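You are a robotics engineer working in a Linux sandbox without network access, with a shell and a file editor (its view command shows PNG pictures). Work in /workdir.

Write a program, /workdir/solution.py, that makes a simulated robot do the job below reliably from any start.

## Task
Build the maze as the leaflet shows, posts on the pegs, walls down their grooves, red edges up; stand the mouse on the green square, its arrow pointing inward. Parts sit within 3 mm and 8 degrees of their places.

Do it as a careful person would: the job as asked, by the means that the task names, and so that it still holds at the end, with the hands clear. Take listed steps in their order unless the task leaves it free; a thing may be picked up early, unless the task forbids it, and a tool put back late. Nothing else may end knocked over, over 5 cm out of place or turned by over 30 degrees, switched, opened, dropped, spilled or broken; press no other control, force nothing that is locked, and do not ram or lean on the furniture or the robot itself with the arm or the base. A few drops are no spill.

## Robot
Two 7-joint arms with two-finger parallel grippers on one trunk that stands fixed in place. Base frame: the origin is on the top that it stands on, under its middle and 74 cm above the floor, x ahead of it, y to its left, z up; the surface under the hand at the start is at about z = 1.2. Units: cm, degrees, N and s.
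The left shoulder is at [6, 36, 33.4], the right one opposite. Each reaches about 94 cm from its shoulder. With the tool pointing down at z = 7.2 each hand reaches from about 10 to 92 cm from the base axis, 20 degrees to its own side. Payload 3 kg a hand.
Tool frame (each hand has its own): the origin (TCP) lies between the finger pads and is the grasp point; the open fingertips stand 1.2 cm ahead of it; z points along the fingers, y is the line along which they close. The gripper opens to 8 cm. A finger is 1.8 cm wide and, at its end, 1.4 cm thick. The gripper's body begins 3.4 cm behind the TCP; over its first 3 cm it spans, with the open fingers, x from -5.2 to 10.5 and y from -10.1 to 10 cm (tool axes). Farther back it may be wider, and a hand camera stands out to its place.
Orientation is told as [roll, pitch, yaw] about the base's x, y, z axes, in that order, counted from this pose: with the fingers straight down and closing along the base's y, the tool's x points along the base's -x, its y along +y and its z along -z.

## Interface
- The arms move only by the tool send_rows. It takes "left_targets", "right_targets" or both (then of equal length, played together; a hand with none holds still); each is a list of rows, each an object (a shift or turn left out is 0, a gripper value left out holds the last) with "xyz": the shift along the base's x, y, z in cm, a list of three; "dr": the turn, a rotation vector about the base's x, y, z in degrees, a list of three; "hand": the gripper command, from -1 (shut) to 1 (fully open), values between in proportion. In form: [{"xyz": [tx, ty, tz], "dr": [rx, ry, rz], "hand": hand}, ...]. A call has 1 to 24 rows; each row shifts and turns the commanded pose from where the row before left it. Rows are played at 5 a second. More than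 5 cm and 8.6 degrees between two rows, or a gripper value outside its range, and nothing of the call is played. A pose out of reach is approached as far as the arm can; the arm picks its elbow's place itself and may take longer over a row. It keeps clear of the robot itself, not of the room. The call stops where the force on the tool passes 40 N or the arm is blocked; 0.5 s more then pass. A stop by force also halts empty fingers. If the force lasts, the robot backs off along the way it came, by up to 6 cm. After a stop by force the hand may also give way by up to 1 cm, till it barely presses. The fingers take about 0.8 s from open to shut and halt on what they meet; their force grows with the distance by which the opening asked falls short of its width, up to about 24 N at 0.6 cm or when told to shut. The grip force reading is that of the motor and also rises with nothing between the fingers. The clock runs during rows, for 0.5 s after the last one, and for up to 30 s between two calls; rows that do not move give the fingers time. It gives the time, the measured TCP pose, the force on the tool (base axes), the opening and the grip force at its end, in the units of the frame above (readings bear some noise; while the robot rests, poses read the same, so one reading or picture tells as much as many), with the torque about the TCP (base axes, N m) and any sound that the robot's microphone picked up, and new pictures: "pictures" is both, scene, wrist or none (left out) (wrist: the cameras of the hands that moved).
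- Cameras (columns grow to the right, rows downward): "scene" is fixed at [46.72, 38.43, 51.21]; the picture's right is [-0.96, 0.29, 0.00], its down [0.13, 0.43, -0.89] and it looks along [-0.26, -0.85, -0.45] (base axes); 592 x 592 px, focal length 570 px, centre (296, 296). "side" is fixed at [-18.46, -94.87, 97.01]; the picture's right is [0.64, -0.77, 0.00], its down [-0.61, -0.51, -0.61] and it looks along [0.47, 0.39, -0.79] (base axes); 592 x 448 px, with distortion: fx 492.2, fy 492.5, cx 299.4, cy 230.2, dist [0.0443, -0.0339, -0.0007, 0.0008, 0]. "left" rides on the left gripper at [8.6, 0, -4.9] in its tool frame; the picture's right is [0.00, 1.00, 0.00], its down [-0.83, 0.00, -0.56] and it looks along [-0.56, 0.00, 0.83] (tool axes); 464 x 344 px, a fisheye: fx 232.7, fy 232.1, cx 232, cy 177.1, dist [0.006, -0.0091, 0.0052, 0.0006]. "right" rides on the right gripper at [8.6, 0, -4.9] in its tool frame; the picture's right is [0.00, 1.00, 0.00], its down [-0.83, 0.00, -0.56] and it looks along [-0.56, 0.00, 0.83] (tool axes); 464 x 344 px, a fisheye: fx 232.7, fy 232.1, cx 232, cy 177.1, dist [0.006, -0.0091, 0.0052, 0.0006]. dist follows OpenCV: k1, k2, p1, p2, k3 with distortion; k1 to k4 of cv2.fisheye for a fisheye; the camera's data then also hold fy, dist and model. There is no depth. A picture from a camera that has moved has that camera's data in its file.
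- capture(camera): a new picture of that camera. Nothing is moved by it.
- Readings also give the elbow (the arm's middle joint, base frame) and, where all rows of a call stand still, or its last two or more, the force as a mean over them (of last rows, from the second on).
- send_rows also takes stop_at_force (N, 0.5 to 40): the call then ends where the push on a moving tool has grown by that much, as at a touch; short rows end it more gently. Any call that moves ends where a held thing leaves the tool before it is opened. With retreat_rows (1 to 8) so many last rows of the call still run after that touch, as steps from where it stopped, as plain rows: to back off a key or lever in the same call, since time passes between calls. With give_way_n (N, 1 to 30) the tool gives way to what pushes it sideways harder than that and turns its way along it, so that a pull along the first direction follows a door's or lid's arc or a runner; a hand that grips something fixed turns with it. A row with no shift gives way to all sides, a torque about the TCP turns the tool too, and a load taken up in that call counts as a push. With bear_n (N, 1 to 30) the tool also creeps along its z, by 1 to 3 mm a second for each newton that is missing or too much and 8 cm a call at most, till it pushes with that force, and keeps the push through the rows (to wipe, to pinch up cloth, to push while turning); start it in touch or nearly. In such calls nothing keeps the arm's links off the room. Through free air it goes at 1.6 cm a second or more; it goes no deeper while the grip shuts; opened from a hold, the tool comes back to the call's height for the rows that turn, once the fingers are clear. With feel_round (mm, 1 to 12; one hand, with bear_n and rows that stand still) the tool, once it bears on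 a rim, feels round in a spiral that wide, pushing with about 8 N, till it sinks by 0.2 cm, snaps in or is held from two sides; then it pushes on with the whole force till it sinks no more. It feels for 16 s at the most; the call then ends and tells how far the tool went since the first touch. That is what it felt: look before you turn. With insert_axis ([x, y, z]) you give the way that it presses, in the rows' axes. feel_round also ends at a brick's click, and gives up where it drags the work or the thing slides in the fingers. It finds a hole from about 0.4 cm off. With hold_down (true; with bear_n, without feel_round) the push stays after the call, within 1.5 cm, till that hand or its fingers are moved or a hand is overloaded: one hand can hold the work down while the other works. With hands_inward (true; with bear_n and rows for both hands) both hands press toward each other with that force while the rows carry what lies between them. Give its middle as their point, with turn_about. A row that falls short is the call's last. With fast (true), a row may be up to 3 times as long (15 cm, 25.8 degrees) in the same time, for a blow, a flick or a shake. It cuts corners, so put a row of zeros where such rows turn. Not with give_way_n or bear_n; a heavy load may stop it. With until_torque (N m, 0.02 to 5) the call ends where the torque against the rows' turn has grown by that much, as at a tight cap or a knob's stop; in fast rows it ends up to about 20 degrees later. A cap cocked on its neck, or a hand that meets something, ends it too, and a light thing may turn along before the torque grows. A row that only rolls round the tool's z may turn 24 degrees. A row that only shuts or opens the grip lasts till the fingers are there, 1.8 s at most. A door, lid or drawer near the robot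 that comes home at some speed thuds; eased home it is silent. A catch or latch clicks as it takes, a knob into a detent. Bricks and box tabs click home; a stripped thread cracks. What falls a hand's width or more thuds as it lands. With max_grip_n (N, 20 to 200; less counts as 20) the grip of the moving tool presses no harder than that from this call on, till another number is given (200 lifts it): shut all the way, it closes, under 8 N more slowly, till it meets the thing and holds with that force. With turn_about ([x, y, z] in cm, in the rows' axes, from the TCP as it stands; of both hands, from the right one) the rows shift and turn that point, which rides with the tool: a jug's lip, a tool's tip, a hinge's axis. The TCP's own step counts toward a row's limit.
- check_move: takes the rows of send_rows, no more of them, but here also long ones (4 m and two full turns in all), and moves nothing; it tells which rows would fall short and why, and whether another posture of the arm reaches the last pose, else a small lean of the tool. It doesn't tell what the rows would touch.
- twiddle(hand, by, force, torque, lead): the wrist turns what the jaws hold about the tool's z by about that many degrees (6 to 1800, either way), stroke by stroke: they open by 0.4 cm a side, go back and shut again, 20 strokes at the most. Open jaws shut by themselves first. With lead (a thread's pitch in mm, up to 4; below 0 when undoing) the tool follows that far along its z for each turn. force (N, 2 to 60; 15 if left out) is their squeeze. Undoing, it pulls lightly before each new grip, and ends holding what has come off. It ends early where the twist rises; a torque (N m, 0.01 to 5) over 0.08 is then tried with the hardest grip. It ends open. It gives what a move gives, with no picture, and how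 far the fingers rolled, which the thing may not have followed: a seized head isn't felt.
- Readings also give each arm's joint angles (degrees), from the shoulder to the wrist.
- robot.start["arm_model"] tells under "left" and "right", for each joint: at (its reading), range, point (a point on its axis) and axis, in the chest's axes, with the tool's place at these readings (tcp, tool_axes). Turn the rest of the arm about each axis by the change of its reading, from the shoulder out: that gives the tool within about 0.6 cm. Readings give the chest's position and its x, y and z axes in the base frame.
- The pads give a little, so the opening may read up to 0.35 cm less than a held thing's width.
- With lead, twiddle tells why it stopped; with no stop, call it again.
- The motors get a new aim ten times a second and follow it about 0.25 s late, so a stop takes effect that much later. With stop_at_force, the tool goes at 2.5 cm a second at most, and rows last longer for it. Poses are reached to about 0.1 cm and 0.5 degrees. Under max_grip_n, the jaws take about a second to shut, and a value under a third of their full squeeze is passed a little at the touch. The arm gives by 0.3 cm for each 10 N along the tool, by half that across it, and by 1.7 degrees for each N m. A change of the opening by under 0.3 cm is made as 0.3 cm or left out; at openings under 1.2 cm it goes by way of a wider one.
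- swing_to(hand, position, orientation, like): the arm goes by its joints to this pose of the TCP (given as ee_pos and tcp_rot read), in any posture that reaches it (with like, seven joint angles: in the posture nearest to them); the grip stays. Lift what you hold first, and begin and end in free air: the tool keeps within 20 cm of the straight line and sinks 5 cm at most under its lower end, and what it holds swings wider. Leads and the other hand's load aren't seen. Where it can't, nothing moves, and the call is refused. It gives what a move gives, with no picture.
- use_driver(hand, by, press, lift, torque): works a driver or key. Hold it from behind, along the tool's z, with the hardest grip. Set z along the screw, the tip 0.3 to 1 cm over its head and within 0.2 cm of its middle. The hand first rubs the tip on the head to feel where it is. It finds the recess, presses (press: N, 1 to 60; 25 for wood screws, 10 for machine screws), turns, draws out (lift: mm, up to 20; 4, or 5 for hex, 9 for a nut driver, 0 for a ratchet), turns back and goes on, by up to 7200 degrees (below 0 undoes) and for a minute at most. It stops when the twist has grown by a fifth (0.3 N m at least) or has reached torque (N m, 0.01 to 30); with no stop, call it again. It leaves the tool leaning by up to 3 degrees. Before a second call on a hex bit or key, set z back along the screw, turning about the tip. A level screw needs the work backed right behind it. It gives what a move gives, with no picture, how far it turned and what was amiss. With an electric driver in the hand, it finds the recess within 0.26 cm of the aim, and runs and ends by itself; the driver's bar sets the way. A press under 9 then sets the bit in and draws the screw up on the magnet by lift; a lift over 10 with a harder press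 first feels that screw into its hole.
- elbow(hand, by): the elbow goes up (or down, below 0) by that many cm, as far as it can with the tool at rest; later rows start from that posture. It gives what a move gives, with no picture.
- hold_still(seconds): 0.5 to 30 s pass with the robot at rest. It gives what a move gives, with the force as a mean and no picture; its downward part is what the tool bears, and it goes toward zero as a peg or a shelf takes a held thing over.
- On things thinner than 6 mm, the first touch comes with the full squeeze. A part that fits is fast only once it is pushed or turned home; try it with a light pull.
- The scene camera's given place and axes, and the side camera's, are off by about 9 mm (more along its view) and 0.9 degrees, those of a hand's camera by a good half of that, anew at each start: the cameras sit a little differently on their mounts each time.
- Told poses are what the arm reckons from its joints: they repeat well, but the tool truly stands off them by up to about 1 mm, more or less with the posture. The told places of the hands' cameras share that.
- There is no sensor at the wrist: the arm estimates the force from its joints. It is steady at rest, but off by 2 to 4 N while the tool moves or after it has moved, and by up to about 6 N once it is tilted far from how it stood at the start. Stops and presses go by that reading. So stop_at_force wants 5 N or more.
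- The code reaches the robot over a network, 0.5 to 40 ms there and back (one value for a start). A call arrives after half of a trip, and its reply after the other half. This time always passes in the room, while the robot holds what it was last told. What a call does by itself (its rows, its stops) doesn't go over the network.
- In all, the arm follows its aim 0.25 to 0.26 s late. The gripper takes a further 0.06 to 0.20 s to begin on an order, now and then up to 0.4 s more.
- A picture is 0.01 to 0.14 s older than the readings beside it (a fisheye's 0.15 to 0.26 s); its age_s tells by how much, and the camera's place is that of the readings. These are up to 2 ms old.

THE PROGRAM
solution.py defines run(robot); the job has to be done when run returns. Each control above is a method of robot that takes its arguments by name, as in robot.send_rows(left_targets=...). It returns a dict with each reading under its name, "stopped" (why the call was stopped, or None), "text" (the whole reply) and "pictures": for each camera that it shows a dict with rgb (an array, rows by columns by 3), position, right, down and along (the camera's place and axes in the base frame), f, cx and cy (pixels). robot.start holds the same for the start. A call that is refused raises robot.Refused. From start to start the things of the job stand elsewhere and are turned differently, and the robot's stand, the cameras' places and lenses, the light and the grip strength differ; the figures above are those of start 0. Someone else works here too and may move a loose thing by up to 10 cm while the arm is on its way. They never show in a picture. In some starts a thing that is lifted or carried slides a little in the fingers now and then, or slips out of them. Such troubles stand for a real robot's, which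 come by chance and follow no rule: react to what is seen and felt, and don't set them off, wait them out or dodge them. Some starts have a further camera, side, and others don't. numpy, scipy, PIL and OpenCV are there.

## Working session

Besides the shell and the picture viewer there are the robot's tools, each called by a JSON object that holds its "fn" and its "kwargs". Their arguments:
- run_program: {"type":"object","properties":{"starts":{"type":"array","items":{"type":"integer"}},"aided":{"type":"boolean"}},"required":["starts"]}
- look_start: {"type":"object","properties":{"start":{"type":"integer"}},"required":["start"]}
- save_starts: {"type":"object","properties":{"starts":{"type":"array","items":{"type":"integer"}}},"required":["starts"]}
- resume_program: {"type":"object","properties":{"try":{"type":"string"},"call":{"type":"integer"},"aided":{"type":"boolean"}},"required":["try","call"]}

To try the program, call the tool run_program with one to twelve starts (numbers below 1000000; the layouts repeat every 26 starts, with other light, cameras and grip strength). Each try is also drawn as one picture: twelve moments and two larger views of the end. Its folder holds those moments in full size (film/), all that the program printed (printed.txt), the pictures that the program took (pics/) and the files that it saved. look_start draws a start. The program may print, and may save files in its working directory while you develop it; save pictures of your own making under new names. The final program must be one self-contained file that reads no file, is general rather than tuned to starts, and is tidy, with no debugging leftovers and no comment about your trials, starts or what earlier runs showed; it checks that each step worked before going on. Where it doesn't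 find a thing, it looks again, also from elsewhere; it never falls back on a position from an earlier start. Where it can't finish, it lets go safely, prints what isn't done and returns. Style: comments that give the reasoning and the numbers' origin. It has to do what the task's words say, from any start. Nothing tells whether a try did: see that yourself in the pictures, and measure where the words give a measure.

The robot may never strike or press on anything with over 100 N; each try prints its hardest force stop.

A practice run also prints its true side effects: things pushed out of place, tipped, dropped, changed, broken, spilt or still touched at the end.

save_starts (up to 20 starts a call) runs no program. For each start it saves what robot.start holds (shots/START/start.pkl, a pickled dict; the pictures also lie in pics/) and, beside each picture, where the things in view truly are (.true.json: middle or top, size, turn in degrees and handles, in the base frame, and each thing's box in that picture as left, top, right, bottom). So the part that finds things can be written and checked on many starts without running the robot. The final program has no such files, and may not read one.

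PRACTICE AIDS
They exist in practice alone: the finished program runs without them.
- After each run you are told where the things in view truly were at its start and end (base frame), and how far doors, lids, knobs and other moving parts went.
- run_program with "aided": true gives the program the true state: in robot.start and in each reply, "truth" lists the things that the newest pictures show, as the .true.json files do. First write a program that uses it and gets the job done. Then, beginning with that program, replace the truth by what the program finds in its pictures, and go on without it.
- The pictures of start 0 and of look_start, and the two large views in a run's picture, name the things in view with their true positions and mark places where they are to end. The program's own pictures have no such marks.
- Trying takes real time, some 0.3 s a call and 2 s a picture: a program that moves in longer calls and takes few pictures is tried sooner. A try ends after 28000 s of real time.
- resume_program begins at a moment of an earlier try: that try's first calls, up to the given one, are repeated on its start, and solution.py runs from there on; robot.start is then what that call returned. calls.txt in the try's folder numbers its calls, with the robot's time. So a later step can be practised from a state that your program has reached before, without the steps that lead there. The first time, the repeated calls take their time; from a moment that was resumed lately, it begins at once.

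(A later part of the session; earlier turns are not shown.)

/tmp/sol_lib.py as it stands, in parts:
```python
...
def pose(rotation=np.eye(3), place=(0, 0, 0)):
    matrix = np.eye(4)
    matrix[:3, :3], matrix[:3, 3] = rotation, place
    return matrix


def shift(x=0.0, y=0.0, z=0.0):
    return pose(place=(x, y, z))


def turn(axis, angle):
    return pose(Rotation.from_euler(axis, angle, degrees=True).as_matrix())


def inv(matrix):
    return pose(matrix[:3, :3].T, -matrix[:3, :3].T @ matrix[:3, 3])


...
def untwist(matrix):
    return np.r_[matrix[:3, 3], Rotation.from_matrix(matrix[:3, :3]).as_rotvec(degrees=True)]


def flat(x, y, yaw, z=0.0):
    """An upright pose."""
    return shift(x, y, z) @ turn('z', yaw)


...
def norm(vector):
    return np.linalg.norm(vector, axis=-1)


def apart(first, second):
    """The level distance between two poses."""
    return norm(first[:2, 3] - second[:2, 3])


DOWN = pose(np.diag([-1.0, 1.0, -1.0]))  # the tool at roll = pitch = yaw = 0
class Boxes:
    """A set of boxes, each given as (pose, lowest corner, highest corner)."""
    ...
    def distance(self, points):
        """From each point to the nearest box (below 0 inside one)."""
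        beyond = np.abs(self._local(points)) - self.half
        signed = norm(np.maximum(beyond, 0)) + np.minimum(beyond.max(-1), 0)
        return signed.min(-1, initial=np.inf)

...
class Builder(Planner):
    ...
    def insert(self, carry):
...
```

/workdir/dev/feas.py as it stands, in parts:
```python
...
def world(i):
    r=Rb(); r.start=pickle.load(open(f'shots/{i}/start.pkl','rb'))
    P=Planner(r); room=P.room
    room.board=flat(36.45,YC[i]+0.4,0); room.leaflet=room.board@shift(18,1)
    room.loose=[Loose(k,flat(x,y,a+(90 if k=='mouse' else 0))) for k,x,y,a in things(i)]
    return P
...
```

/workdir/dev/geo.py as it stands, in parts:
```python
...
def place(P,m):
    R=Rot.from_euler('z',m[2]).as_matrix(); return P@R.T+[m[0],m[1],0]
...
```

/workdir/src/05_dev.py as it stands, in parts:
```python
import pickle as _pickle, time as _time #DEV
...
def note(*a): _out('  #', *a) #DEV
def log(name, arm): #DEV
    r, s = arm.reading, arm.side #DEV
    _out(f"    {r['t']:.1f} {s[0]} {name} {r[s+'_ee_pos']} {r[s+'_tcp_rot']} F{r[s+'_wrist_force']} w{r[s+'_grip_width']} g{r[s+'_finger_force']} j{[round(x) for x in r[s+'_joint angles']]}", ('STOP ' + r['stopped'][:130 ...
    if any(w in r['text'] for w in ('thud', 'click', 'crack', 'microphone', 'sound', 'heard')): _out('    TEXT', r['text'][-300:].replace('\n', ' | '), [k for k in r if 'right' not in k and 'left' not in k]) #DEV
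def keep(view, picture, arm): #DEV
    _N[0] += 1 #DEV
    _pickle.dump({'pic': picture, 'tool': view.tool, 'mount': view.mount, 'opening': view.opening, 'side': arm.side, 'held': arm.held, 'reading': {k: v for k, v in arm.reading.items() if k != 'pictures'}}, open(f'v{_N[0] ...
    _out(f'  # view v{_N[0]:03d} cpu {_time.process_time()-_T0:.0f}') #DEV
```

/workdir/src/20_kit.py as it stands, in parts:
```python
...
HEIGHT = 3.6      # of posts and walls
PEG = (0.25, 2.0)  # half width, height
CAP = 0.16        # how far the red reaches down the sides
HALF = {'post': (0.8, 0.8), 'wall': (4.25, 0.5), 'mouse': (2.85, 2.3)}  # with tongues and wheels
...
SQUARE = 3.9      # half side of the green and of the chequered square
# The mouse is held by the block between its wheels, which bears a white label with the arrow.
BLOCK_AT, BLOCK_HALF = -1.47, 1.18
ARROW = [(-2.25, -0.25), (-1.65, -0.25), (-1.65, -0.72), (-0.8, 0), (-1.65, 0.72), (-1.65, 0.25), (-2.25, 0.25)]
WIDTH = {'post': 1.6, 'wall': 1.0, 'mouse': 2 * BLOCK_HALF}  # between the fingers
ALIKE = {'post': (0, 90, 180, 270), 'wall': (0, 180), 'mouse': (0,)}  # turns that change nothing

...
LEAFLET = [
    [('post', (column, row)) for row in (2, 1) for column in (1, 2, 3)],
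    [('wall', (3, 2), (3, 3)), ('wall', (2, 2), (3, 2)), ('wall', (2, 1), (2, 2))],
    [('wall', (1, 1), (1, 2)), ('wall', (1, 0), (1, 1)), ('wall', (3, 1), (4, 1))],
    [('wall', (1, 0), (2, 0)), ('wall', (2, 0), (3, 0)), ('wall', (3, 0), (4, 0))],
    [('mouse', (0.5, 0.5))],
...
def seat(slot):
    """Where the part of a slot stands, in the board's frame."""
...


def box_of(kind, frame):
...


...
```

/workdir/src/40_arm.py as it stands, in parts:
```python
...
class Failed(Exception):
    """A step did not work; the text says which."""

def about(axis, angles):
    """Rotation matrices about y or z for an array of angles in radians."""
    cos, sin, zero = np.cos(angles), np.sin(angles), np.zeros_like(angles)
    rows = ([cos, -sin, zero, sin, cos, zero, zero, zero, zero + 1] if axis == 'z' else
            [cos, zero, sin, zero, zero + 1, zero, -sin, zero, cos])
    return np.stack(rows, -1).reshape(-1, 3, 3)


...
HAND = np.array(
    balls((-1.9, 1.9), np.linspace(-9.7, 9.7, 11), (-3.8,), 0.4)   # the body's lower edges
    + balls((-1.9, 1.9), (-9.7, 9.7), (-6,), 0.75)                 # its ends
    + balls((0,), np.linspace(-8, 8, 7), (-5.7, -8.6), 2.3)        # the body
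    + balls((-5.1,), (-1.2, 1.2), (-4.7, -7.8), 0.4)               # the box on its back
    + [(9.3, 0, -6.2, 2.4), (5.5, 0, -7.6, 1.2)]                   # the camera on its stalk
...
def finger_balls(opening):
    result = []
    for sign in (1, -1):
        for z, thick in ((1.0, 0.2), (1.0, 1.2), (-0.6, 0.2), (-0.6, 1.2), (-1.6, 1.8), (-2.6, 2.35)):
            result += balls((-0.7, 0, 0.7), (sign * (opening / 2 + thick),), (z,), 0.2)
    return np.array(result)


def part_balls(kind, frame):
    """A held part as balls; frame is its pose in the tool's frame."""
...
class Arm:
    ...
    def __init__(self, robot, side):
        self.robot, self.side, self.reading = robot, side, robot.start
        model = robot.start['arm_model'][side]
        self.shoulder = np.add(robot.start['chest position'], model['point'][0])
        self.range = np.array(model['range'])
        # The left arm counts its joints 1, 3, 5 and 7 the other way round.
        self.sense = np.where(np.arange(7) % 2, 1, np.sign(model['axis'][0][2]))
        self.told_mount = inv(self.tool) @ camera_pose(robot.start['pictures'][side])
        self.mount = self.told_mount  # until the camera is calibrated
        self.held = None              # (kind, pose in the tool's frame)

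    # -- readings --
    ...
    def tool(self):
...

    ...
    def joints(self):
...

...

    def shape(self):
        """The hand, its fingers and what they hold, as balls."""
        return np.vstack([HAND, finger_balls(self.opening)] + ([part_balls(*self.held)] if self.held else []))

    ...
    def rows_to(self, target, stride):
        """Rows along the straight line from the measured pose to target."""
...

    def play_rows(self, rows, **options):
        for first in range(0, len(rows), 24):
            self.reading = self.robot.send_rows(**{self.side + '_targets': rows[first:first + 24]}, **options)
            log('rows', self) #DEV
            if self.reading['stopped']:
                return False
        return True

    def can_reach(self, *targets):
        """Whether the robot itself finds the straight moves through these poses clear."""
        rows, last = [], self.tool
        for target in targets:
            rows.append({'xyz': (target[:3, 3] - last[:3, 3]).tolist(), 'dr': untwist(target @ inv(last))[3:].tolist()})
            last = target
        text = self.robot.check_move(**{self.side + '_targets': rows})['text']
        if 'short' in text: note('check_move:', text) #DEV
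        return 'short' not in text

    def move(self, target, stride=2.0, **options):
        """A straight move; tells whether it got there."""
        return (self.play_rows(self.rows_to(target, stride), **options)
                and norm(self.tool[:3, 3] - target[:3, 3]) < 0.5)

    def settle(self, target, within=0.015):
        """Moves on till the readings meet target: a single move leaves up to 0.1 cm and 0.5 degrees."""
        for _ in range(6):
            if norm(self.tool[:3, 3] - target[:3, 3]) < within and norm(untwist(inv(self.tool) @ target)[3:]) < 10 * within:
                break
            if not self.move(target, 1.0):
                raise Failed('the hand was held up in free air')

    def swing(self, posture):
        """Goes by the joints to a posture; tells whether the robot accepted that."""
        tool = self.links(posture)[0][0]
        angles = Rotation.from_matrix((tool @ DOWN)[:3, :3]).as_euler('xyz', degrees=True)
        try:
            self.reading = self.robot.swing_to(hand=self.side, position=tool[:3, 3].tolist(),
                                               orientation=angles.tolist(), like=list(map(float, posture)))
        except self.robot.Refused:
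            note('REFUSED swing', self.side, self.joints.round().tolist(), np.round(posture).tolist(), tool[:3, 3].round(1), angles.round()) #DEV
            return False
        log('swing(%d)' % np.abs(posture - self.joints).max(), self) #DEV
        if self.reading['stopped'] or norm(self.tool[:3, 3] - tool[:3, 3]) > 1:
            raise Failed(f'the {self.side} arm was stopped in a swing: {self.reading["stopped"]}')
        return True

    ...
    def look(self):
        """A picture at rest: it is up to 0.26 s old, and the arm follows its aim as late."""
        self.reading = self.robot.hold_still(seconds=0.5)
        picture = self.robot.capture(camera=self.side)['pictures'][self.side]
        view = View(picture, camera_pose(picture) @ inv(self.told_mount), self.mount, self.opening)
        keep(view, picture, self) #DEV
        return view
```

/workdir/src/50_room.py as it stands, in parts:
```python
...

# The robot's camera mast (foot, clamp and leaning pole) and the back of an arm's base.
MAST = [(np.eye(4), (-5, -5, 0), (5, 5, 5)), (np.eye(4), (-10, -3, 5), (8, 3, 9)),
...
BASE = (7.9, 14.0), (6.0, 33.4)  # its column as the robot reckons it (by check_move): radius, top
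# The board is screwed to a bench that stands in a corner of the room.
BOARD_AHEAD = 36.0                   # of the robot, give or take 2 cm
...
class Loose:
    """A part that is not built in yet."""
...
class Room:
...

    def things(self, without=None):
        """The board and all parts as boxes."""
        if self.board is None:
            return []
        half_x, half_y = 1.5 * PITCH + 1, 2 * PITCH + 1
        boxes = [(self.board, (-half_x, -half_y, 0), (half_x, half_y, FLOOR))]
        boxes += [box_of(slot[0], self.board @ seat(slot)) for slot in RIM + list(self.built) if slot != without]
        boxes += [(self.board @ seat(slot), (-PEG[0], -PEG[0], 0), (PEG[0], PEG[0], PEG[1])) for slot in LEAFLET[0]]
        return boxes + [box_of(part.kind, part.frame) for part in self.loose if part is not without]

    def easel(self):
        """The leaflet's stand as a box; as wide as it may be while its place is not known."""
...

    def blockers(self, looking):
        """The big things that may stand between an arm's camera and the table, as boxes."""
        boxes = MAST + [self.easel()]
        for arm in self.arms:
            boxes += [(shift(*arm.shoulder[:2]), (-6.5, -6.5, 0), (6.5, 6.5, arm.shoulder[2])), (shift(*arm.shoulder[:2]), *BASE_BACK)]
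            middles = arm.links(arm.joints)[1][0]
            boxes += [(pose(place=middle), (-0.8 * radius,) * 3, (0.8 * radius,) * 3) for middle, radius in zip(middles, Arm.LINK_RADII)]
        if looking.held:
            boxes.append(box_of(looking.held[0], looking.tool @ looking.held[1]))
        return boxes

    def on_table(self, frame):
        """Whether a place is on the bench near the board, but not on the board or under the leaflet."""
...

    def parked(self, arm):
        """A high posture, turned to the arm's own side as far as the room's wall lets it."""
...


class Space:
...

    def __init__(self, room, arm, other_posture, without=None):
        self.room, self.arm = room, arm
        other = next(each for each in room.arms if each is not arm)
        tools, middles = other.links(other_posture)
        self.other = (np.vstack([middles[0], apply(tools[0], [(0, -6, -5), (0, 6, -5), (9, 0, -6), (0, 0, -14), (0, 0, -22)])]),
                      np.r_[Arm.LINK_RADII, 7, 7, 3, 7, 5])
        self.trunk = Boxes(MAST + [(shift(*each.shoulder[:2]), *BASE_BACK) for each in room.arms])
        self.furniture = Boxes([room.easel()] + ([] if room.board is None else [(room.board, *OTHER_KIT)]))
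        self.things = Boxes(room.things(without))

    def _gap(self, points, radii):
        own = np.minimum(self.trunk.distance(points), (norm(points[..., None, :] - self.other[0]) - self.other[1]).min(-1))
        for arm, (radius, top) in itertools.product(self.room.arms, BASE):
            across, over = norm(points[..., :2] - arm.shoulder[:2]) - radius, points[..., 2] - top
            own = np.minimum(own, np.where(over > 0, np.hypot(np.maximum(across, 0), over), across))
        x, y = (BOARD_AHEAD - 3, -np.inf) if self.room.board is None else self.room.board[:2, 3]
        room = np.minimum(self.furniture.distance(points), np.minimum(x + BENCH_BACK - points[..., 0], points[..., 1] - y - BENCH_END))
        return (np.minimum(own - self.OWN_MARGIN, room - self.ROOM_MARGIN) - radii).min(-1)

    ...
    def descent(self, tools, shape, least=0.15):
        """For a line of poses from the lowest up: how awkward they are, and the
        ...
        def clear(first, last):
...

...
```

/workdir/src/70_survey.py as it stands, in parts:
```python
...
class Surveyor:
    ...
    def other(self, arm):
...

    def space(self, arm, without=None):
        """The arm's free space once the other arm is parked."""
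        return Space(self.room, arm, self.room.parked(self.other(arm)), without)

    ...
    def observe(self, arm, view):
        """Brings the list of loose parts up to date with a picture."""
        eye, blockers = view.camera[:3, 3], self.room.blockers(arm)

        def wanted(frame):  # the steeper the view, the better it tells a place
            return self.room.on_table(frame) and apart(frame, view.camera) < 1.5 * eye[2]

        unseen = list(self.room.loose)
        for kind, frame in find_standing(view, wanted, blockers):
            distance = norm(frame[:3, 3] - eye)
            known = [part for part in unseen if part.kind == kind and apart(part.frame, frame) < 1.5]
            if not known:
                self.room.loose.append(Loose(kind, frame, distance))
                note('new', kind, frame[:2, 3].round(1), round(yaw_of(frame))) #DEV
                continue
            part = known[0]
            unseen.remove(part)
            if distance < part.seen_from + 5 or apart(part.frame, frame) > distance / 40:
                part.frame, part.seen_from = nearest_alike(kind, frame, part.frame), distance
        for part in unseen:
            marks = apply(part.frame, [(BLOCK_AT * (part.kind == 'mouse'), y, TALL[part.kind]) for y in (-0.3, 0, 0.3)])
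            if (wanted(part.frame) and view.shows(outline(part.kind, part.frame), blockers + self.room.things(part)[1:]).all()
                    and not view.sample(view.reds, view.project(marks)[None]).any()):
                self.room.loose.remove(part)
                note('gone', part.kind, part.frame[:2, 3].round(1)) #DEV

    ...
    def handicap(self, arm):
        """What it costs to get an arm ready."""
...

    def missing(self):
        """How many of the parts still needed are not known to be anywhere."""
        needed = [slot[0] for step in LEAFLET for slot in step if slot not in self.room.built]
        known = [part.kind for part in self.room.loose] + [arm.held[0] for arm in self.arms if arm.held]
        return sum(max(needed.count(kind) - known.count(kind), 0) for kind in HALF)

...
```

View /tmp/m.png

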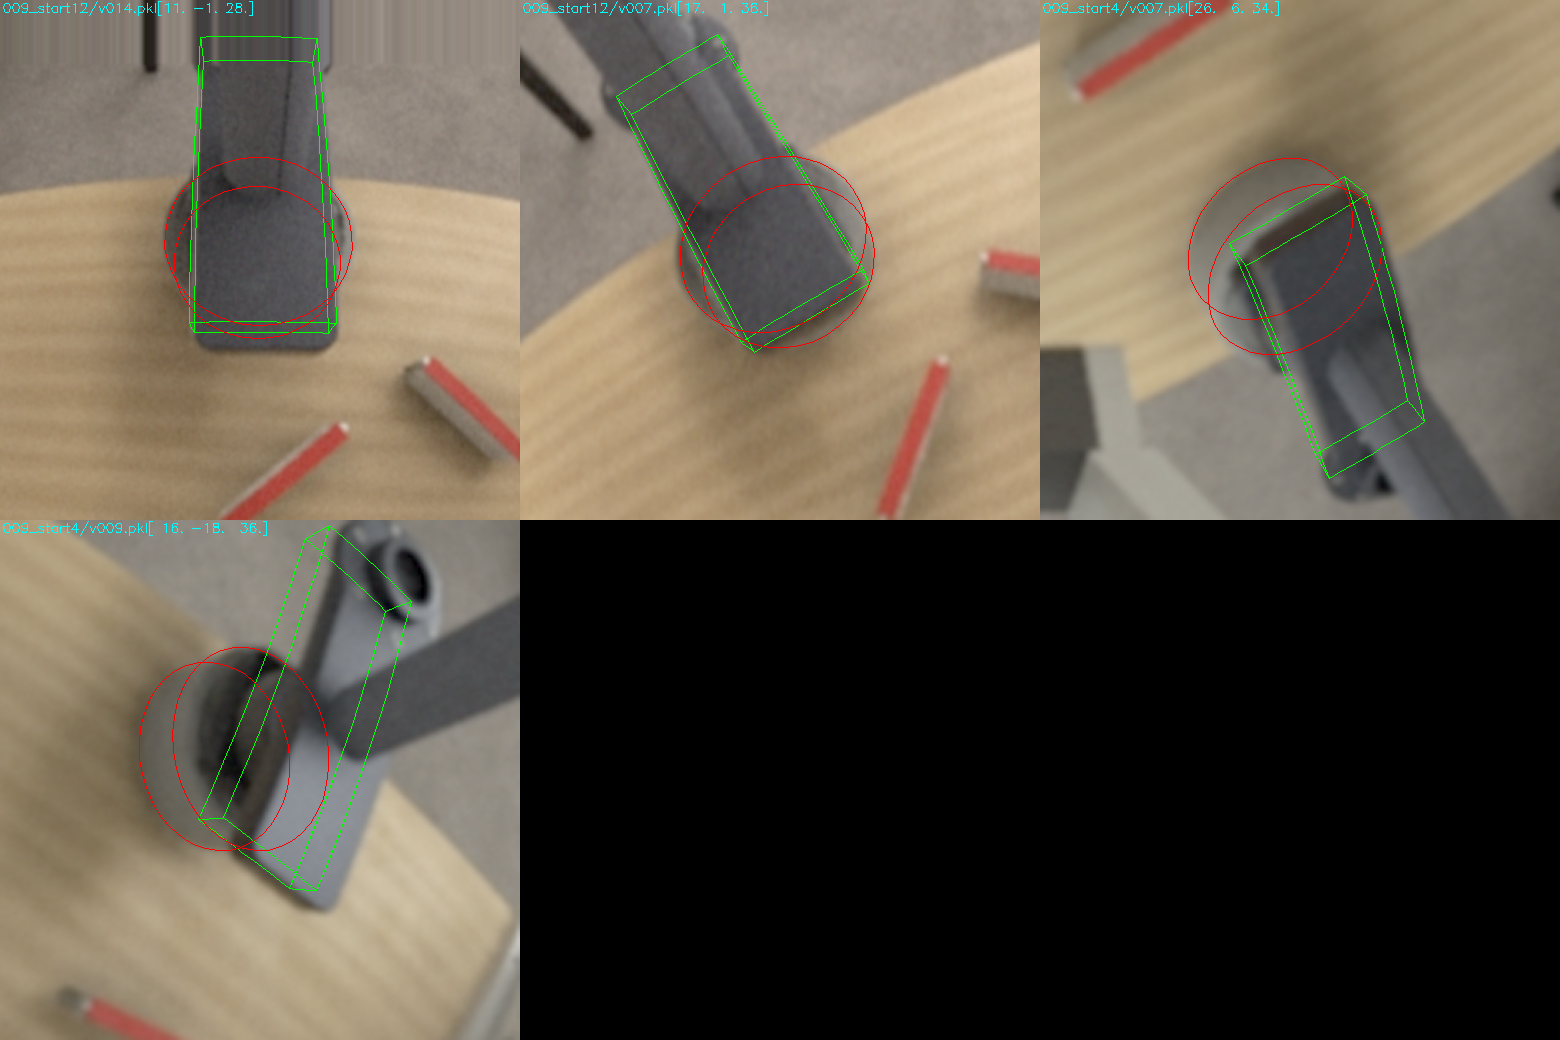

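```bash
cd /workdir; python - <<'EOF'
p='src/50_room.py'; s=open(p).read()
a=s.index("# The robot's camera mast"); b=s.index("# The board is screwed")
s=s[:a]+'''# The robot's camera mast (foot, plate and leaning pole) and the back of an arm's base.
MAST = [(np.eye(4), (-3.5, -3.5, 0), (3.5, 3.5, 8.5)), (np.eye(4), (-12, -2.9, 8.5), (7.2, 2.9, 10.5)),
        (shift(z=9) @ turn('y', -10), (-2.5, -2.5, 0), (2.5, 2.5, 90))]
BASE_BACK = (-15.5, -9.5, 0), (-4, 9.5, 7)
# Upright columns as the robot reckons them (felt out with check_move): radius, top.
MAST_FOOT, BASE_FOOT, BASE_NECK = (5.0, 3.5), (7.9, 14.0), (6.0, 33.4)
'''+s[b:]
s=s.replace('''        self.trunk = Boxes(MAST + [(shift(*each.shoulder[:2]), *BASE_BACK) for each in room.arms])
        self.furniture = Boxes([room.easel()] + ([]''','''        self.columns = [(np.zeros(2), *MAST_FOOT)] + [(each.shoulder[:2], *size) for each in room.arms for size in (BASE_FOOT, BASE_NECK)]
        self.backs = Boxes((shift(*each.shoulder[:2]), *BASE_BACK) for each in room.arms)
        self.furniture = Boxes(MAST + [room.easel()] + ([]''')
s=s.replace('''self.trunk.distance(points)''','self.backs.distance(points)')
s=s.replace('''        for arm, (radius, top) in itertools.product(self.room.arms, BASE):
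            across, over = norm(points[..., :2] - arm.shoulder[:2]) - radius, points[..., 2] - top''','''        for middle, radius, top in self.columns:
            across, over = norm(points[..., :2] - middle) - radius, points[..., 2] - top''')
s=s.replace('''            boxes.append(box_of(looking.held[0], looking.tool @ looking.held[1]))''','''            boxes.append(box_of(looking.held.kind, looking.tool @ looking.held.frame))''')
s=s.replace('''    def things(self, without=None):
        """The board and all parts as boxes."""''','''    def things(self, without=()):
        """The board and all parts as boxes, but for the given slots and loose parts."""''')
s=s.replace("if slot != without]","if slot not in without]").replace("if part is not without]","if part not in without]")
s=s.replace("other_posture, without=None)","other_posture, without=())")
open(p,'w').write(s)

p='src/70_survey.py'; s=open(p).read()
s=s.replace("def space(self, arm, without=None)","def space(self, arm, without=())").replace("self.room.things(part)[1:]","self.room.things([part])[1:]").replace("arm.held[0] for arm","arm.held.kind for arm")
open(p,'w').write(s)

p='src/20_kit.py'; s=open(p).read()
s=s.replace("WIDTH = {'post': 1.6, 'wall': 1.0, 'mouse': 2 * BLOCK_HALF}  # between the fingers\n","")
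s=s.replace("# The mouse is held by the block between its wheels, which bears a white label with the arrow.","# The block between the mouse's wheels bears a white label with the arrow.")
s=s.replace("PEG = (0.25, 2.0)  # half width, height","PEG = (0.25, 2.2)  # half width, height")
open(p,'w').write(s)

p='src/40_arm.py'; s=open(p).read()
s=s.replace('''def about(axis''','''class Slipped(Failed):
    """A part has left the fingers at this pose."""

    def __init__(self, kind, frame):
        super().__init__(f'a {kind} slipped out of the fingers')
        self.kind, self.frame = kind, frame


class Held:
    """A part in a hand: its pose in the tool's frame, and the opening that the fingers read on it."""

    def __init__(self, kind, frame, width):
        self.kind, self.frame, self.width = kind, frame, width


def about(axis''')
s=s.replace("((1.0, 0.2), (1.0, 1.2), (-0.6, 0.2), (-0.6, 1.2), (-1.6, 1.8), (-2.6, 2.35))","((1.0, 0.2), (1.0, 1.2), (0.2, 0.2), (0.2, 1.2), (-0.6, 0.2), (-0.6, 1.2), (-1.6, 1.8), (-2.6, 2.35))")
s=s.replace("        self.held = None              # (kind, pose in the tool's frame)\n","        self.held = None\n")
s=s.replace("([part_balls(*self.held)] if self.held else [])","([part_balls(self.held.kind, self.held.frame)] if self.held else [])")
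s=s.replace('''    def shape(self):''','''    def read(self, reading):
        self.reading = reading
        if self.held and self.opening < self.held.width - 0.5:
            lost, self.held = self.held, None
            log('SLIPPED', self) #DEV
            raise Slipped(lost.kind, self.tool @ lost.frame)

    def shape(self):''')
a=s.index("    def play_rows("); b=s.index("    def swing(")
s=s[:a]+'''    def play_rows(self, rows, **options):
        """Tells whether all rows were played."""
        for first in range(0, len(rows), 24):
            self.read(self.robot.send_rows(**{self.side + '_targets': rows[first:first + 24]}, **options))
            log('rows', self) #DEV
            if self.reading['stopped']:
                return False
        return True

    def can_reach(self, target):
        """Whether the robot itself finds the straight move to a pose clear."""
        row = {'xyz': (target[:3, 3] - self.tool[:3, 3]).tolist(), 'dr': untwist(target @ inv(self.tool))[3:].tolist()}
        text = self.robot.check_move(**{self.side + '_targets': [row]})['text']
        if 'short' in text: note('check_move:', text, self.joints.round().tolist(), target[:3, 3].round(1)) #DEV
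        return 'short' not in text

    def move(self, target, stride=2.0, **options):
        """A straight move; tells whether it got there."""
        return (self.play_rows(self.rows_to(target, stride), **options)
                and norm(self.tool[:3, 3] - target[:3, 3]) < 0.5)

    def settle(self, target):
        """Moves on till the readings meet target as well as the joints' friction lets them."""
        for _ in range(3):
            if norm(self.tool[:3, 3] - target[:3, 3]) < 0.05 and norm(untwist(inv(self.tool) @ target)[3:]) < 0.35:
                break
            if not self.move(target, 1.0, stop_at_force=10):
                raise Failed('the hand was held up where it should be free')

    def rise(self, height):
        """Straight up till the TCP is this high."""
        for _ in range(3):
            if self.tool[2, 3] < height - 0.5:
                self.move(shift(z=height - self.tool[2, 3]) @ self.tool, 1.5)

'''+s[b:]
s=s.replace('''            self.reading = self.robot.swing_to(hand=self.side, position=tool[:3, 3].tolist(),
                                               orientation=angles.tolist(), like=list(map(float, posture)))''','''            self.read(self.robot.swing_to(hand=self.side, position=tool[:3, 3].tolist(),
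                                          orientation=angles.tolist(), like=list(map(float, posture))))''')
s=s.replace("self.reading = self.robot.hold_still(seconds=0.5)","self.read(self.robot.hold_still(seconds=0.5))")
open(p,'w').write(s)

p='src/05_dev.py'; s=open(p).read()
s=s.replace("'held': arm.held,","'held': arm.held and (arm.held.kind, arm.held.frame),").replace("r['stopped'][:130]","r['stopped'][:230]")
open(p,'w').write(s)
EOF
cat > src/80_plan.py <<'EOF'


# ---------------------------------------------------------------------------
# Choosing a part, an arm and a grip
# ---------------------------------------------------------------------------

HOVER = 6.5  # over a grip's pose: a held part's foot then passes 1.7 cm over the rim
SLACK = 0.7  # how much wider than a part the fingers open to let it go


class Grip:
    """How a hand holds a part: off its middle by offset, and tilted about the line on
    which the fingers close (above 0 the camera goes up). Where nothing else reaches, the
    hand may also come rolled and skewed; the closing pads then turn the part to suit them.
    The mouse is held by its wheels (side 0 or 180) or by its block (side 90 or 270)."""

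    def __init__(self, kind, offset=0.0, tilt=0.0, roll=0.0, skew=0.0, side=0.0):
        # The pads cover the upper half of a post or wall, a little higher where the box on the hand's back comes low.
        middle, self.width = shift(offset, 0, 2.8 + max(tilt - 40, 0) / 100), 2 * HALF[kind][1]
        if kind == 'mouse':
            # Their lowest corners stay 0.9 cm up, over its chip.
            middle = flat(BLOCK_AT, 0, side, 0.9 + 1.2 * np.cos(np.radians(tilt)) + 0.9 * abs(np.sin(np.radians(tilt))))
            self.width = 2 * BLOCK_HALF if side % 180 else self.width
        self.kind, self.true = kind, not (roll or skew)
        self.coming = middle @ turn('z', skew) @ turn('x', roll) @ turn('y', tilt) @ DOWN
        self.holding = middle @ turn('y', tilt) @ DOWN
        askew = np.radians(abs(skew))  # a pad is 1.8 cm wide
        self.opening = min(self.width + 1.0 + abs(roll) / 22 + (2.4 * np.tan(askew) + 1 / np.cos(askew) - 1 if kind == 'wall' else abs(skew) / 40), 8)
        self.cost = abs(tilt) / 30 + abs(offset) / 3 + abs(roll) / 15 + abs(skew) / 20
        self.name = (offset, tilt, roll, skew, side) #DEV


def grips(kind, tilts, offsets, rolls=(0,), skews=(0,)):
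    options = itertools.product(offsets if kind == 'wall' else (0,), tilts, rolls, skews, (0, 90, 180, 270) if kind == 'mouse' else (0,))
    return sorted((Grip(kind, *option) for option in options), key=lambda grip: grip.cost)


# Grips that are exact enough to build with. A wall right before an arm's base can be
# put in only from the side, held by its very end.
FINE_GRIPS = {kind: grips(kind, (0, 12, -10, 24), (0, 1.8, -1.8, 3)) for kind in HALF}
FINE_GRIPS['wall'] += [Grip('wall', offset, tilt) for offset, tilt in ((3, 36), (3.6, 48), (3.9, 60), (4.2, 60))]
# All those that will do to move a part to a handier place.
ANY_GRIPS = {kind: sorted(grips(kind, (0, 12, -10, 24, -22, 36, 48, 58), (0, 1.8, -1.8, 3, -3, 3.8, -3.8))
                          + [grip for grip in grips(kind, (0, -15, -25, 20, 38, 54), (0, 3.2, -3.2), (0, 14, -14, 26, -26),
                                                    (0, 20, -20, 40, -40) + (58, -58) * (kind == 'wall')) if not grip.true],
                          key=lambda grip: grip.cost) for kind in HALF}


class Way:
    """A way straight down for a hand that stands at tool in a part's frame. Of the part's
    like poses it takes the one that suits the arm best; it may have to end short of it."""

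    def __init__(self, space, frame, tool, opening, turns=(0,), shorts=(0,)):
        self.cost, self.frame, self.postures, self.short = np.inf, frame, [], 0
        shape = np.vstack([HAND, finger_balls(opening)])
        for short, angle in itertools.product(shorts, turns):
            if short < self.cost:
                turned = frame @ turn('z', angle)
                cost, postures = space.descent([shift(z=height) @ turned @ tool for height in (short, HOVER / 2, HOVER)], shape)
                if cost + short < self.cost:
                    self.cost, self.frame, self.postures, self.short = cost + short, turned, postures, short


class Carry:
    """One part taken from where it stands to a slot, or without a slot to a free spot."""

    def __init__(self, cost=np.inf, arm=None, part=None, grip=None, fetch=None, bring=None, slot=None):
        self.cost, self.arm, self.part, self.grip = cost, arm, part, grip
        self.fetch, self.bring, self.slot = fetch, bring, slot


class Planner(Surveyor):

    def __init__(self, robot):
        super().__init__(robot)
        self.mishaps = []  # (arm, grip, where it went wrong)

    def distrust(self, arm, grip, frame):
        """The cost of trying again what went wrong at a place, or something like it."""
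        return sum(4 if old is grip else 0.7 for each, old, where in self.mishaps if each is arm and apart(where, frame) < 2)

    def way_to_part(self, space, part, grip):
        way = Way(space, part.frame, grip.coming, grip.opening, ALIKE[part.kind])
        way.cost += self.distrust(space.arm, grip, part.frame)
        return way

    def way_to_slot(self, space, slot, tool, width, turns):
        # A wall that is well in its grooves may be let go early; it slides down by itself.
        return Way(space, self.room.board @ seat(slot), tool, width + SLACK, turns, (0, 0.8, 1.4, 2.0) if slot[0] == 'wall' else (0,))

    def direct(self, slot, parts, without=(), known=None):
        """The cheapest carry of one of these parts straight into a slot. The ways to the slot are kept in known."""
        best, known = Carry(), {} if known is None else known
        for arm in sorted(self.arms, key=self.handicap):
            space, spaces = self.space(arm, without), [self.space(arm, [part, *without]) for part in parts]
            for grip in FINE_GRIPS[slot[0]]:
                cost = self.handicap(arm) + grip.cost + self.distrust(arm, grip, self.room.board @ seat(slot))
                if cost >= best.cost:
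                    continue
                if (arm, grip) not in known:
                    known[arm, grip] = self.way_to_slot(space, slot, grip.holding, grip.width, ALIKE[slot[0]])
                bring = known[arm, grip]
                for part, around in zip(parts, spaces):
                    if cost + bring.cost < best.cost:
                        fetch = self.way_to_part(around, part, grip)
                        if cost + bring.cost + fetch.cost < best.cost:
                            best = Carry(cost + bring.cost + fetch.cost, arm, part, grip, fetch, bring, slot)
        return best

    def pick(self, parts, without=()):
        """The cheapest way to take up one of these parts at all."""
        best = Carry()
        for arm, part in itertools.product(self.arms, parts):
            space = self.space(arm, [part, *without])
            for grip in ANY_GRIPS[part.kind]:
                cost = self.handicap(arm) + grip.cost
                if cost >= best.cost:
                    break
                fetch = self.way_to_part(space, part, grip)
                if cost + fetch.cost < best.cost:
                    best = Carry(cost + fetch.cost, arm, part, grip, fetch)
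        return best

    def spots(self, without=()):
        """Free places on the table beside and before the board, the roomiest first."""
        things = Boxes(self.room.things(without) + self.room.blockers(self.arms[0]))
        spots = [self.room.board @ shift(x, y) for x in range(-20, 9, 4) for y in range(-48, 49, 4)]
        spots = [(things.distance(spot[:3, 3] + Z), spot) for spot in spots if self.room.on_table(spot)]
        return [spot for room, spot in sorted(spots, key=lambda each: -each[0]) if room > 5.5]

    def staging(self, arm, kind, tool, opening, slot, part=None):
        """The way down to a free spot from which a part can best go into a slot, or without a slot to any."""
        without = [part] if part else []
        space, known, options = self.space(arm, without), {}, []
        for spot in self.spots(without):
            for yaw in range(0, 360 // len(ALIKE[kind]), 45):
                bring = Way(space, spot @ turn('z', yaw), tool, opening, ALIKE[kind])
                if bring.cost < np.inf:
                    onward = self.direct(slot, [Loose(kind, bring.frame)], without, known).cost if slot else 0
                    options.append((bring.cost + min(onward, 100) + self.distrust(arm, None, spot), bring))
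            if sum(cost < 100 for cost, _ in options) > 15:
                break
        if not options:
            raise Failed(f'there is no free spot to set a {kind} down')
        return min(options, key=lambda option: option[0])[1]

    def plan(self, slot):
        """The next carry toward filling a slot: straight into it; else to a handier
        place first; else of a neighbour that stands in the way."""
        parts = [part for part in self.room.loose if part.kind == slot[0]]
        carry = self.direct(slot, parts)
        if carry.part:
            return carry
        carry, onward = self.pick(parts), slot
        if not carry.part:
            others = [other for other in self.room.loose if other not in parts]
            part = self.pick(parts, others).part
            if not part:
                raise Failed(f'no {slot[0]} is within reach')
            carry, onward = self.pick(sorted(others, key=lambda other: apart(other.frame, part.frame))[:1]), None
            if not carry.part:
                raise Failed(f'the way to a {slot[0]} cannot be cleared')
        carry.bring = self.staging(carry.arm, carry.part.kind, carry.grip.holding, carry.grip.width + SLACK, onward, carry.part)
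        return carry

    def order(self, step):
        """A step's slots, those nearest to an arm's base first: the hand has least room there."""
        return sorted(step, key=lambda slot: min(apart(self.room.board @ seat(slot), pose(place=arm.shoulder)) for arm in self.arms))
EOF
cat > dev/dry.py <<'EOF'
import sys; sys.path.insert(0,'dev')
from feas import *
LEAF={}
try: LEAF=eval(open('dev/leaf.txt').read())
except Exception: pass
for i in map(int,sys.argv[1:]):
    P=world(i); room=P.room; t0=time.time()
    P.handicap=lambda arm: 0.3*(arm is not last[0]); last=[P.arms[0]]
    for arm in P.arms: arm.reading=dict(arm.reading); arm.reading[arm.side+'_joint angles']=list(room.parked(arm))
    if i in LEAF: room.leaflet=room.board@flat(*LEAF[i])
    else:
        ys=[(inv(room.board)@p.frame)[1,3] for p in room.loose if (inv(room.board)@p.frame)[0,3]>17]
        room.leaflet=room.board@shift(18,min([0]+[y-25 for y in ys if y>0])+max([0]+[y+25 for y in ys if y<0]))
    n=0
    try:
      for step in LEAFLET:
        for slot in P.order(step):
            for k in range(5):
                c=P.plan(slot); n+=1; last[0]=c.arm
                if c.cost>3.2 or not c.slot: print(i,slot,c.arm.side,c.part.kind,c.part.frame[:2,3].round(1),c.grip.name,'%.1f'%c.cost,'direct short %.1f'%c.bring.short if c.slot else 'relay %s'%c.bring.frame[:2,3].round(),flush=True)
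                room.loose.remove(c.part)
                if c.slot: room.built[slot]=seat(slot); break
                room.loose.append(Loose(c.part.kind,c.bring.frame))
            else: raise Failed('loop')
    except Failed as e: print(i,slot,'FAILED',e,[(p.kind,p.frame[:2,3].round(1)) for p in room.loose if p.kind==slot[0]])
    print(i,'carries',n,'cpu %.0f'%(time.time()-t0),flush=True)
EOF
(OMP_NUM_THREADS=1 timeout 560 python dev/dry.py $(seq 0 12) > /tmp/f1.txt 2>&1 &  OMP_NUM_THREADS=1 timeout 560 python dev/dry.py $(seq 13 25) > /tmp/f2.txt 2>&1; wait); cat /tmp/f1.txt /tmp/f2.txt | sed "s/'//g; s/  */ /g"
```

```text
0 (wall, (1, 0), (2, 0)) right wall [17.7 -8.3] (1.8, 12, 0, 0, 0) 3.9 direct short 0.0
0 (wall, (2, 0), (3, 0)) right wall [ 6.1 -19. ] (3, 24, 0, 0, 0) 6.4 direct short 0.8
0 (wall, (3, 0), (4, 0)) left wall [ 17.5 -24.5] (0, -15, 0, 40, 0) 3.6 relay [44. -1.]
0 (mouse, (0.5, 0.5)) right mouse [ 7.3 -73.3] (0, 0, 0, 0, 90) 0.2 relay [ 44. -97.]
0 (mouse, (0.5, 0.5)) right mouse [ 44.4 -96.6] (0, 0, 0, 0, 0) 0.1 relay [ 44. -97.]
0 (mouse, (0.5, 0.5)) right mouse [ 44.4 -96.6] (0, 0, 0, 0, 0) 0.1 relay [ 44. -97.]
0 (mouse, (0.5, 0.5)) right mouse [ 44.4 -96.6] (0, 0, 0, 0, 0) 0.1 relay [ 44. -97.]
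0 (mouse, (0.5, 0.5)) right mouse [ 44.4 -96.6] (0, 0, 0, 0, 0) 0.1 relay [ 44. -97.]
0 (mouse, (0.5, 0.5)) FAILED loop [(mouse, array([ 44.4, -96.6]))]
0 carries 21 cpu 151
1 (wall, (1, 0), (2, 0)) right wall [26. -7.1] (3.9, 60, 0.0, 0.0, 0.0) 7.2 direct short 2.0
1 (wall, (2, 0), (3, 0)) right wall [ 14.3 -80.9] (1.8, 12, 0, 0, 0) 3.7 direct short 0.0
1 carries 16 cpu 20
2 (post, (1, 2)) right post [10.6 -3.2] (0, 48, 0, 0, 0) 2.6 relay [24. 19.]
2 (wall, (2, 0), (3, 0)) right wall [ 27.6 -63.5] (3.9, 60, 0.0, 0.0, 0.0) 6.7 direct short 2.0
2 (wall, (3, 0), (4, 0)) right wall [ 17.3 -31.3] (3, 58, 0, 0, 0) 4.2 relay [ 44. -77.]
2 (wall, (3, 0), (4, 0)) right wall [ 44.4 -76.6] (3, 12, 0, 0, 0) 5.2 direct short 0.8
2 (wall, (1, 0), (2, 0)) right wall [ 13. -48.] (0, 54, 14, -40, 0) 5.6 relay [44. 19.]
2 carries 19 cpu 40
3 (wall, (1, 0), (2, 0)) right wall [64.6 -8.7] (0, 0, 0, 0, 0) 0.6 relay [40. 9.]
3 (wall, (1, 0), (2, 0)) right wall [40.4 9.4] (3.9, 60, 0.0, 0.0, 0.0) 6.9 direct short 2.0
3 (wall, (2, 0), (3, 0)) left wall [ 17.2 -20.8] (0, -10, 0, 0, 0) 0.7 relay [44. 9.]
3 (wall, (2, 0), (3, 0)) right wall [44.4 9.4] (1.8, 12, 0, 0, 0) 4.0 direct short 0.0
3 (wall, (3, 0), (4, 0)) right wall [ 57.9 -17.7] (0, 20, 0, 58, 0) 4.6 relay [44. 9.]
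3 carries 19 cpu 34
4 (wall, (3, 0), (4, 0)) right wall [ 26.6 -50.5] (3.9, 60, 0.0, 0.0, 0.0) 6.5 direct short 2.0
4 (wall, (1, 0), (2, 0)) right wall [14.7 1.8] (3, 36, 0.0, 0.0, 0.0) 5.0 direct short 1.4
4 (mouse, (0.5, 0.5)) right mouse [ 57.9 -44.4] (0, 48, 0, 0, 90) 2.6 relay [40. 29.]
4 carries 17 cpu 26
5 (wall, (2, 0), (3, 0)) right wall [ 17.8 -46.8] (3.9, 60, 0.0, 0.0, 0.0) 7.9 direct short 2.0
5 (wall, (3, 0), (4, 0)) right wall [ 26.4 -56.2] (3, 12, 0, 0, 0) 5.4 direct short 0.8
5 (wall, (1, 0), (2, 0)) left wall [ 12.1 -23.7] (-3.2, -15, 0, -40, 0) 4.7 relay [44. 19.]
5 carries 17 cpu 30
6 (post, (2, 2)) right wall [ 7.3 15.3] (0, 0, 0, 0, 0) 1.5 relay [ 44. -47.]
6 (post, (2, 2)) left post [ 9.6 24.1] (0, 54, -14, 0, 0) 4.3 relay [44. 49.]
6 (wall, (2, 0), (3, 0)) left wall [25.8 33.2] (1.8, 12, 0, 0, 0) 3.2 direct short 0.0
6 carries 18 cpu 30
7 (wall, (2, 0), (3, 0)) right wall [ 16.1 -67.8] (0, 0, 0, 0, 0) 0.4 relay [32. 15.]
7 (wall, (2, 0), (3, 0)) right wall [32.4 15.4] (3.9, 60, 0.0, 0.0, 0.0) 6.7 direct short 2.0
7 (wall, (3, 0), (4, 0)) right wall [ 32.7 -53. ] (3, 12, 0, 0, 0) 5.2 direct short 0.8
7 carries 17 cpu 21
8 (wall, (1, 0), (2, 0)) right wall [ 16.7 -62.3] (3.9, 60, 0.0, 0.0, 0.0) 7.8 direct short 2.0
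8 (wall, (2, 0), (3, 0)) right wall [ 16.2 -22.2] (1.8, 12, 0, 0, 0) 5.3 direct short 0.0
8 (wall, (3, 0), (4, 0)) right wall [ 17.4 -47.5] (0, -10, 0, 0, 0) 3.6 direct short 0.0
8 carries 16 cpu 18
9 (wall, (2, 0), (3, 0)) left wall [64.4 28.3] (0, -15, 14, 0, 0) 2.4 relay [44. 49.]
9 carries 17 cpu 22
10 (wall, (1, 0), (2, 0)) right wall [ 32.6 -11.6] (-1.8, -10, 0, 0, 0) 3.5 direct short 0.0
10 (wall, (3, 0), (4, 0)) right wall [ 19.2 -24.3] (1.8, 12, 0, 0, 0) 3.7 direct short 0.0
10 (mouse, (0.5, 0.5)) right mouse [ 33. -82.5] (0, 0, 0, 0, 0) 0.1 relay [ 44. -97.]
10 (mouse, (0.5, 0.5)) right mouse [ 44.4 -96.6] (0, 0, 0, 0, 0) 0.1 relay [ 44. -97.]
10 (mouse, (0.5, 0.5)) right mouse [ 44.4 -96.6] (0, 0, 0, 0, 0) 0.1 relay [ 44. -97.]
10 (mouse, (0.5, 0.5)) right mouse [ 44.4 -96.6] (0, 0, 0, 0, 0) 0.1 relay [ 44. -97.]
10 (mouse, (0.5, 0.5)) right mouse [ 44.4 -96.6] (0, 0, 0, 0, 0) 0.1 relay [ 44. -97.]
10 (mouse, (0.5, 0.5)) FAILED loop [(mouse, array([ 44.4, -96.6]))]
10 carries 20 cpu 132
11 (post, (2, 2)) left post [ 16.9 -30.7] (0, 54, 14, 40, 0) 6.0 relay [44. 49.]
13 (post, (1, 2)) right post [8.8 7.2] (0, -25, 0, -20, 0) 2.6 relay [24. 25.]
13 (wall, (3, 0), (4, 0)) right wall [10.6 14.1] (3.9, 60, 0.0, 0.0, 0.0) 6.5 direct short 2.0
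13 (wall, (1, 0), (2, 0)) right wall [ 9. -50.5] (3.6, 48, 0.0, 0.0, 0.0) 5.6 direct short 2.0
13 carries 17 cpu 27
14 (post, (3, 2)) FAILED no post is within reach [(post, array([ 11. , -25.2]))]
14 carries 5 cpu 7
15 (wall, (2, 0), (3, 0)) right wall [ 58. -57.3] (3.9, 60, 0.0, 0.0, 0.0) 7.0 direct short 2.0
15 (wall, (3, 0), (4, 0)) right wall [ 30.7 -58.5] (3, 12, 0, 0, 0) 5.2 direct short 0.8
15 carries 16 cpu 18
16 (post, (2, 2)) left post [12.3 -3.7] (0, 0, 0, -20, 0) 2.4 relay [32. 33.]
16 (wall, (1, 0), (2, 0)) right wall [ 21.5 -29.4] (3, 36, 0.0, 0.0, 0.0) 6.6 direct short 1.4
16 (wall, (2, 0), (3, 0)) FAILED no wall is within reach [(wall, array([16.8, 35. ]))]
16 carries 15 cpu 39
17 (post, (1, 2)) right post [11.9 -3.4] (0, 48, 0, 0, 0) 2.4 relay [32. 21.]
17 (wall, (3, 0), (4, 0)) right wall [15.9 27.1] (3.9, 60, 0.0, 0.0, 0.0) 6.5 direct short 2.0
17 (wall, (1, 0), (2, 0)) left wall [31.7 3.1] (-3.2, 0, 0, 58, 0) 4.6 relay [44. 29.]
17 carries 18 cpu 34
18 (wall, (1, 0), (2, 0)) right wall [ 31.3 -13.4] (1.8, 12, 0, 0, 0) 3.6 direct short 0.0
18 (wall, (3, 0), (4, 0)) right wall [ 4.9 -20.5] (3.6, 48, 0.0, 0.0, 0.0) 5.6 direct short 2.0
18 (mouse, (0.5, 0.5)) right mouse [ 26.2 -76.9] (0, 0, 0, 0, 90) 0.1 relay [ 44. -97.]
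18 (mouse, (0.5, 0.5)) right mouse [ 44.4 -96.6] (0, 0, 0, 0, 0) 0.1 relay [ 44. -97.]
18 (mouse, (0.5, 0.5)) right mouse [ 44.4 -96.6] (0, 0, 0, 0, 0) 0.1 relay [ 44. -97.]
18 (mouse, (0.5, 0.5)) right mouse [ 44.4 -96.6] (0, 0, 0, 0, 0) 0.1 relay [ 44. -97.]
18 (mouse, (0.5, 0.5)) right mouse [ 44.4 -96.6] (0, 0, 0, 0, 0) 0.1 relay [ 44. -97.]
18 (mouse, (0.5, 0.5)) FAILED loop [(mouse, array([ 44.4, -96.6]))]
18 carries 20 cpu 146
19 (wall, (2, 0), (3, 0)) right wall [4. 6.9] (3.9, 60, 0.0, 0.0, 0.0) 7.3 direct short 2.0
19 (wall, (3, 0), (4, 0)) right wall [51.3 -1.1] (3, 36, 0.0, 0.0, 0.0) 5.6 direct short 1.4
19 (wall, (1, 0), (2, 0)) FAILED no wall is within reach [(wall, array([ 18.8, -31.9]))]
19 carries 14 cpu 23
20 (wall, (1, 0), (2, 0)) right wall [ 56. -66.7] (3.9, 60, 0.0, 0.0, 0.0) 7.2 direct short 2.0
20 (wall, (2, 0), (3, 0)) right wall [ 17.3 -61.5] (1.8, 12, 0, 0, 0) 3.9 direct short 0.0
20 (wall, (3, 0), (4, 0)) right wall [ 9.2 -19.6] (0, -10, 0, 0, 0) 3.4 direct short 0.0
20 carries 16 cpu 18
21 (wall, (1, 0), (2, 0)) right wall [ 42.6 -25.6] (1.8, 12, 0, 0, 0) 4.2 direct short 0.0
21 (mouse, (0.5, 0.5)) right mouse [ 7.9 -73.1] (0, 0, 0, 0, 0) 0.1 relay [ 44. -97.]
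21 (mouse, (0.5, 0.5)) right mouse [ 44.4 -96.6] (0, 0, 0, 0, 180) 0.1 relay [ 40. -97.]
21 (mouse, (0.5, 0.5)) right mouse [ 40.4 -96.6] (0, 0, 0, 0, 180) 0.1 relay [ 40. -97.]
21 (mouse, (0.5, 0.5)) right mouse [ 40.4 -96.6] (0, 0, 0, 0, 180) 0.1 relay [ 40. -97.]
21 (mouse, (0.5, 0.5)) right mouse [ 40.4 -96.6] (0, 0, 0, 0, 180) 0.1 relay [ 40. -97.]
21 (mouse, (0.5, 0.5)) FAILED loop [(mouse, array([ 40.4, -96.6]))]
21 carries 20 cpu 133
22 (post, (1, 2)) right post [58.7 -3.9] (0, 38, 0, 20, 0) 3.3 relay [ 28. -77.]
22 (wall, (2, 0), (3, 0)) right wall [ 17.3 -51.5] (3.9, 60, 0.0, 0.0, 0.0) 6.7 direct short 2.0
22 (wall, (3, 0), (4, 0)) right wall [16.7 -1.5] (3.9, 60, 0.0, 0.0, 0.0) 6.6 direct short 2.0
22 (wall, (1, 0), (2, 0)) right wall [ 2.9 -51.8] (0, 54, 0, 58, 0) 5.1 relay [44. 19.]
22 carries 18 cpu 32
23 (post, (2, 2)) left post [10.3 -4.7] (0, 48, 0, 0, 0) 2.7 relay [44. 49.]
23 (wall, (2, 0), (3, 0)) right wall [ 8.4 21. ] (0, -25, 0, 40, 0) 4.0 relay [ 44. -47.]
23 (mouse, (0.5, 0.5)) left mouse [ 11.4 -18.6] (0, -10, 0, 0, 180) 1.4 relay [44. 49.]
23 carries 19 cpu 35
24 (wall, (1, 0), (2, 0)) right wall [ 11. -61.] (3.9, 60, 0.0, 0.0, 0.0) 7.2 direct short 2.0
24 (wall, (2, 0), (3, 0)) right wall [ 23.3 -61.3] (3, 12, 0, 0, 0) 5.9 direct short 0.8
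24 (wall, (3, 0), (4, 0)) right wall [ 65.2 -11.7] (4.2, 60, 0.0, 0.0, 0.0) 7.2 direct short 2.0
24 carries 16 cpu 20
25 (wall, (3, 0), (4, 0)) right wall [ 18.3 -25.9] (3.6, 48, 0.0, 0.0, 0.0) 8.9 direct short 2.0
25 (wall, (1, 0), (2, 0)) left wall [ 20.2 -42.9] (0, 24, 0, 0, 0) 3.5 direct short 0.0
25 carries 16 cpu 25
```

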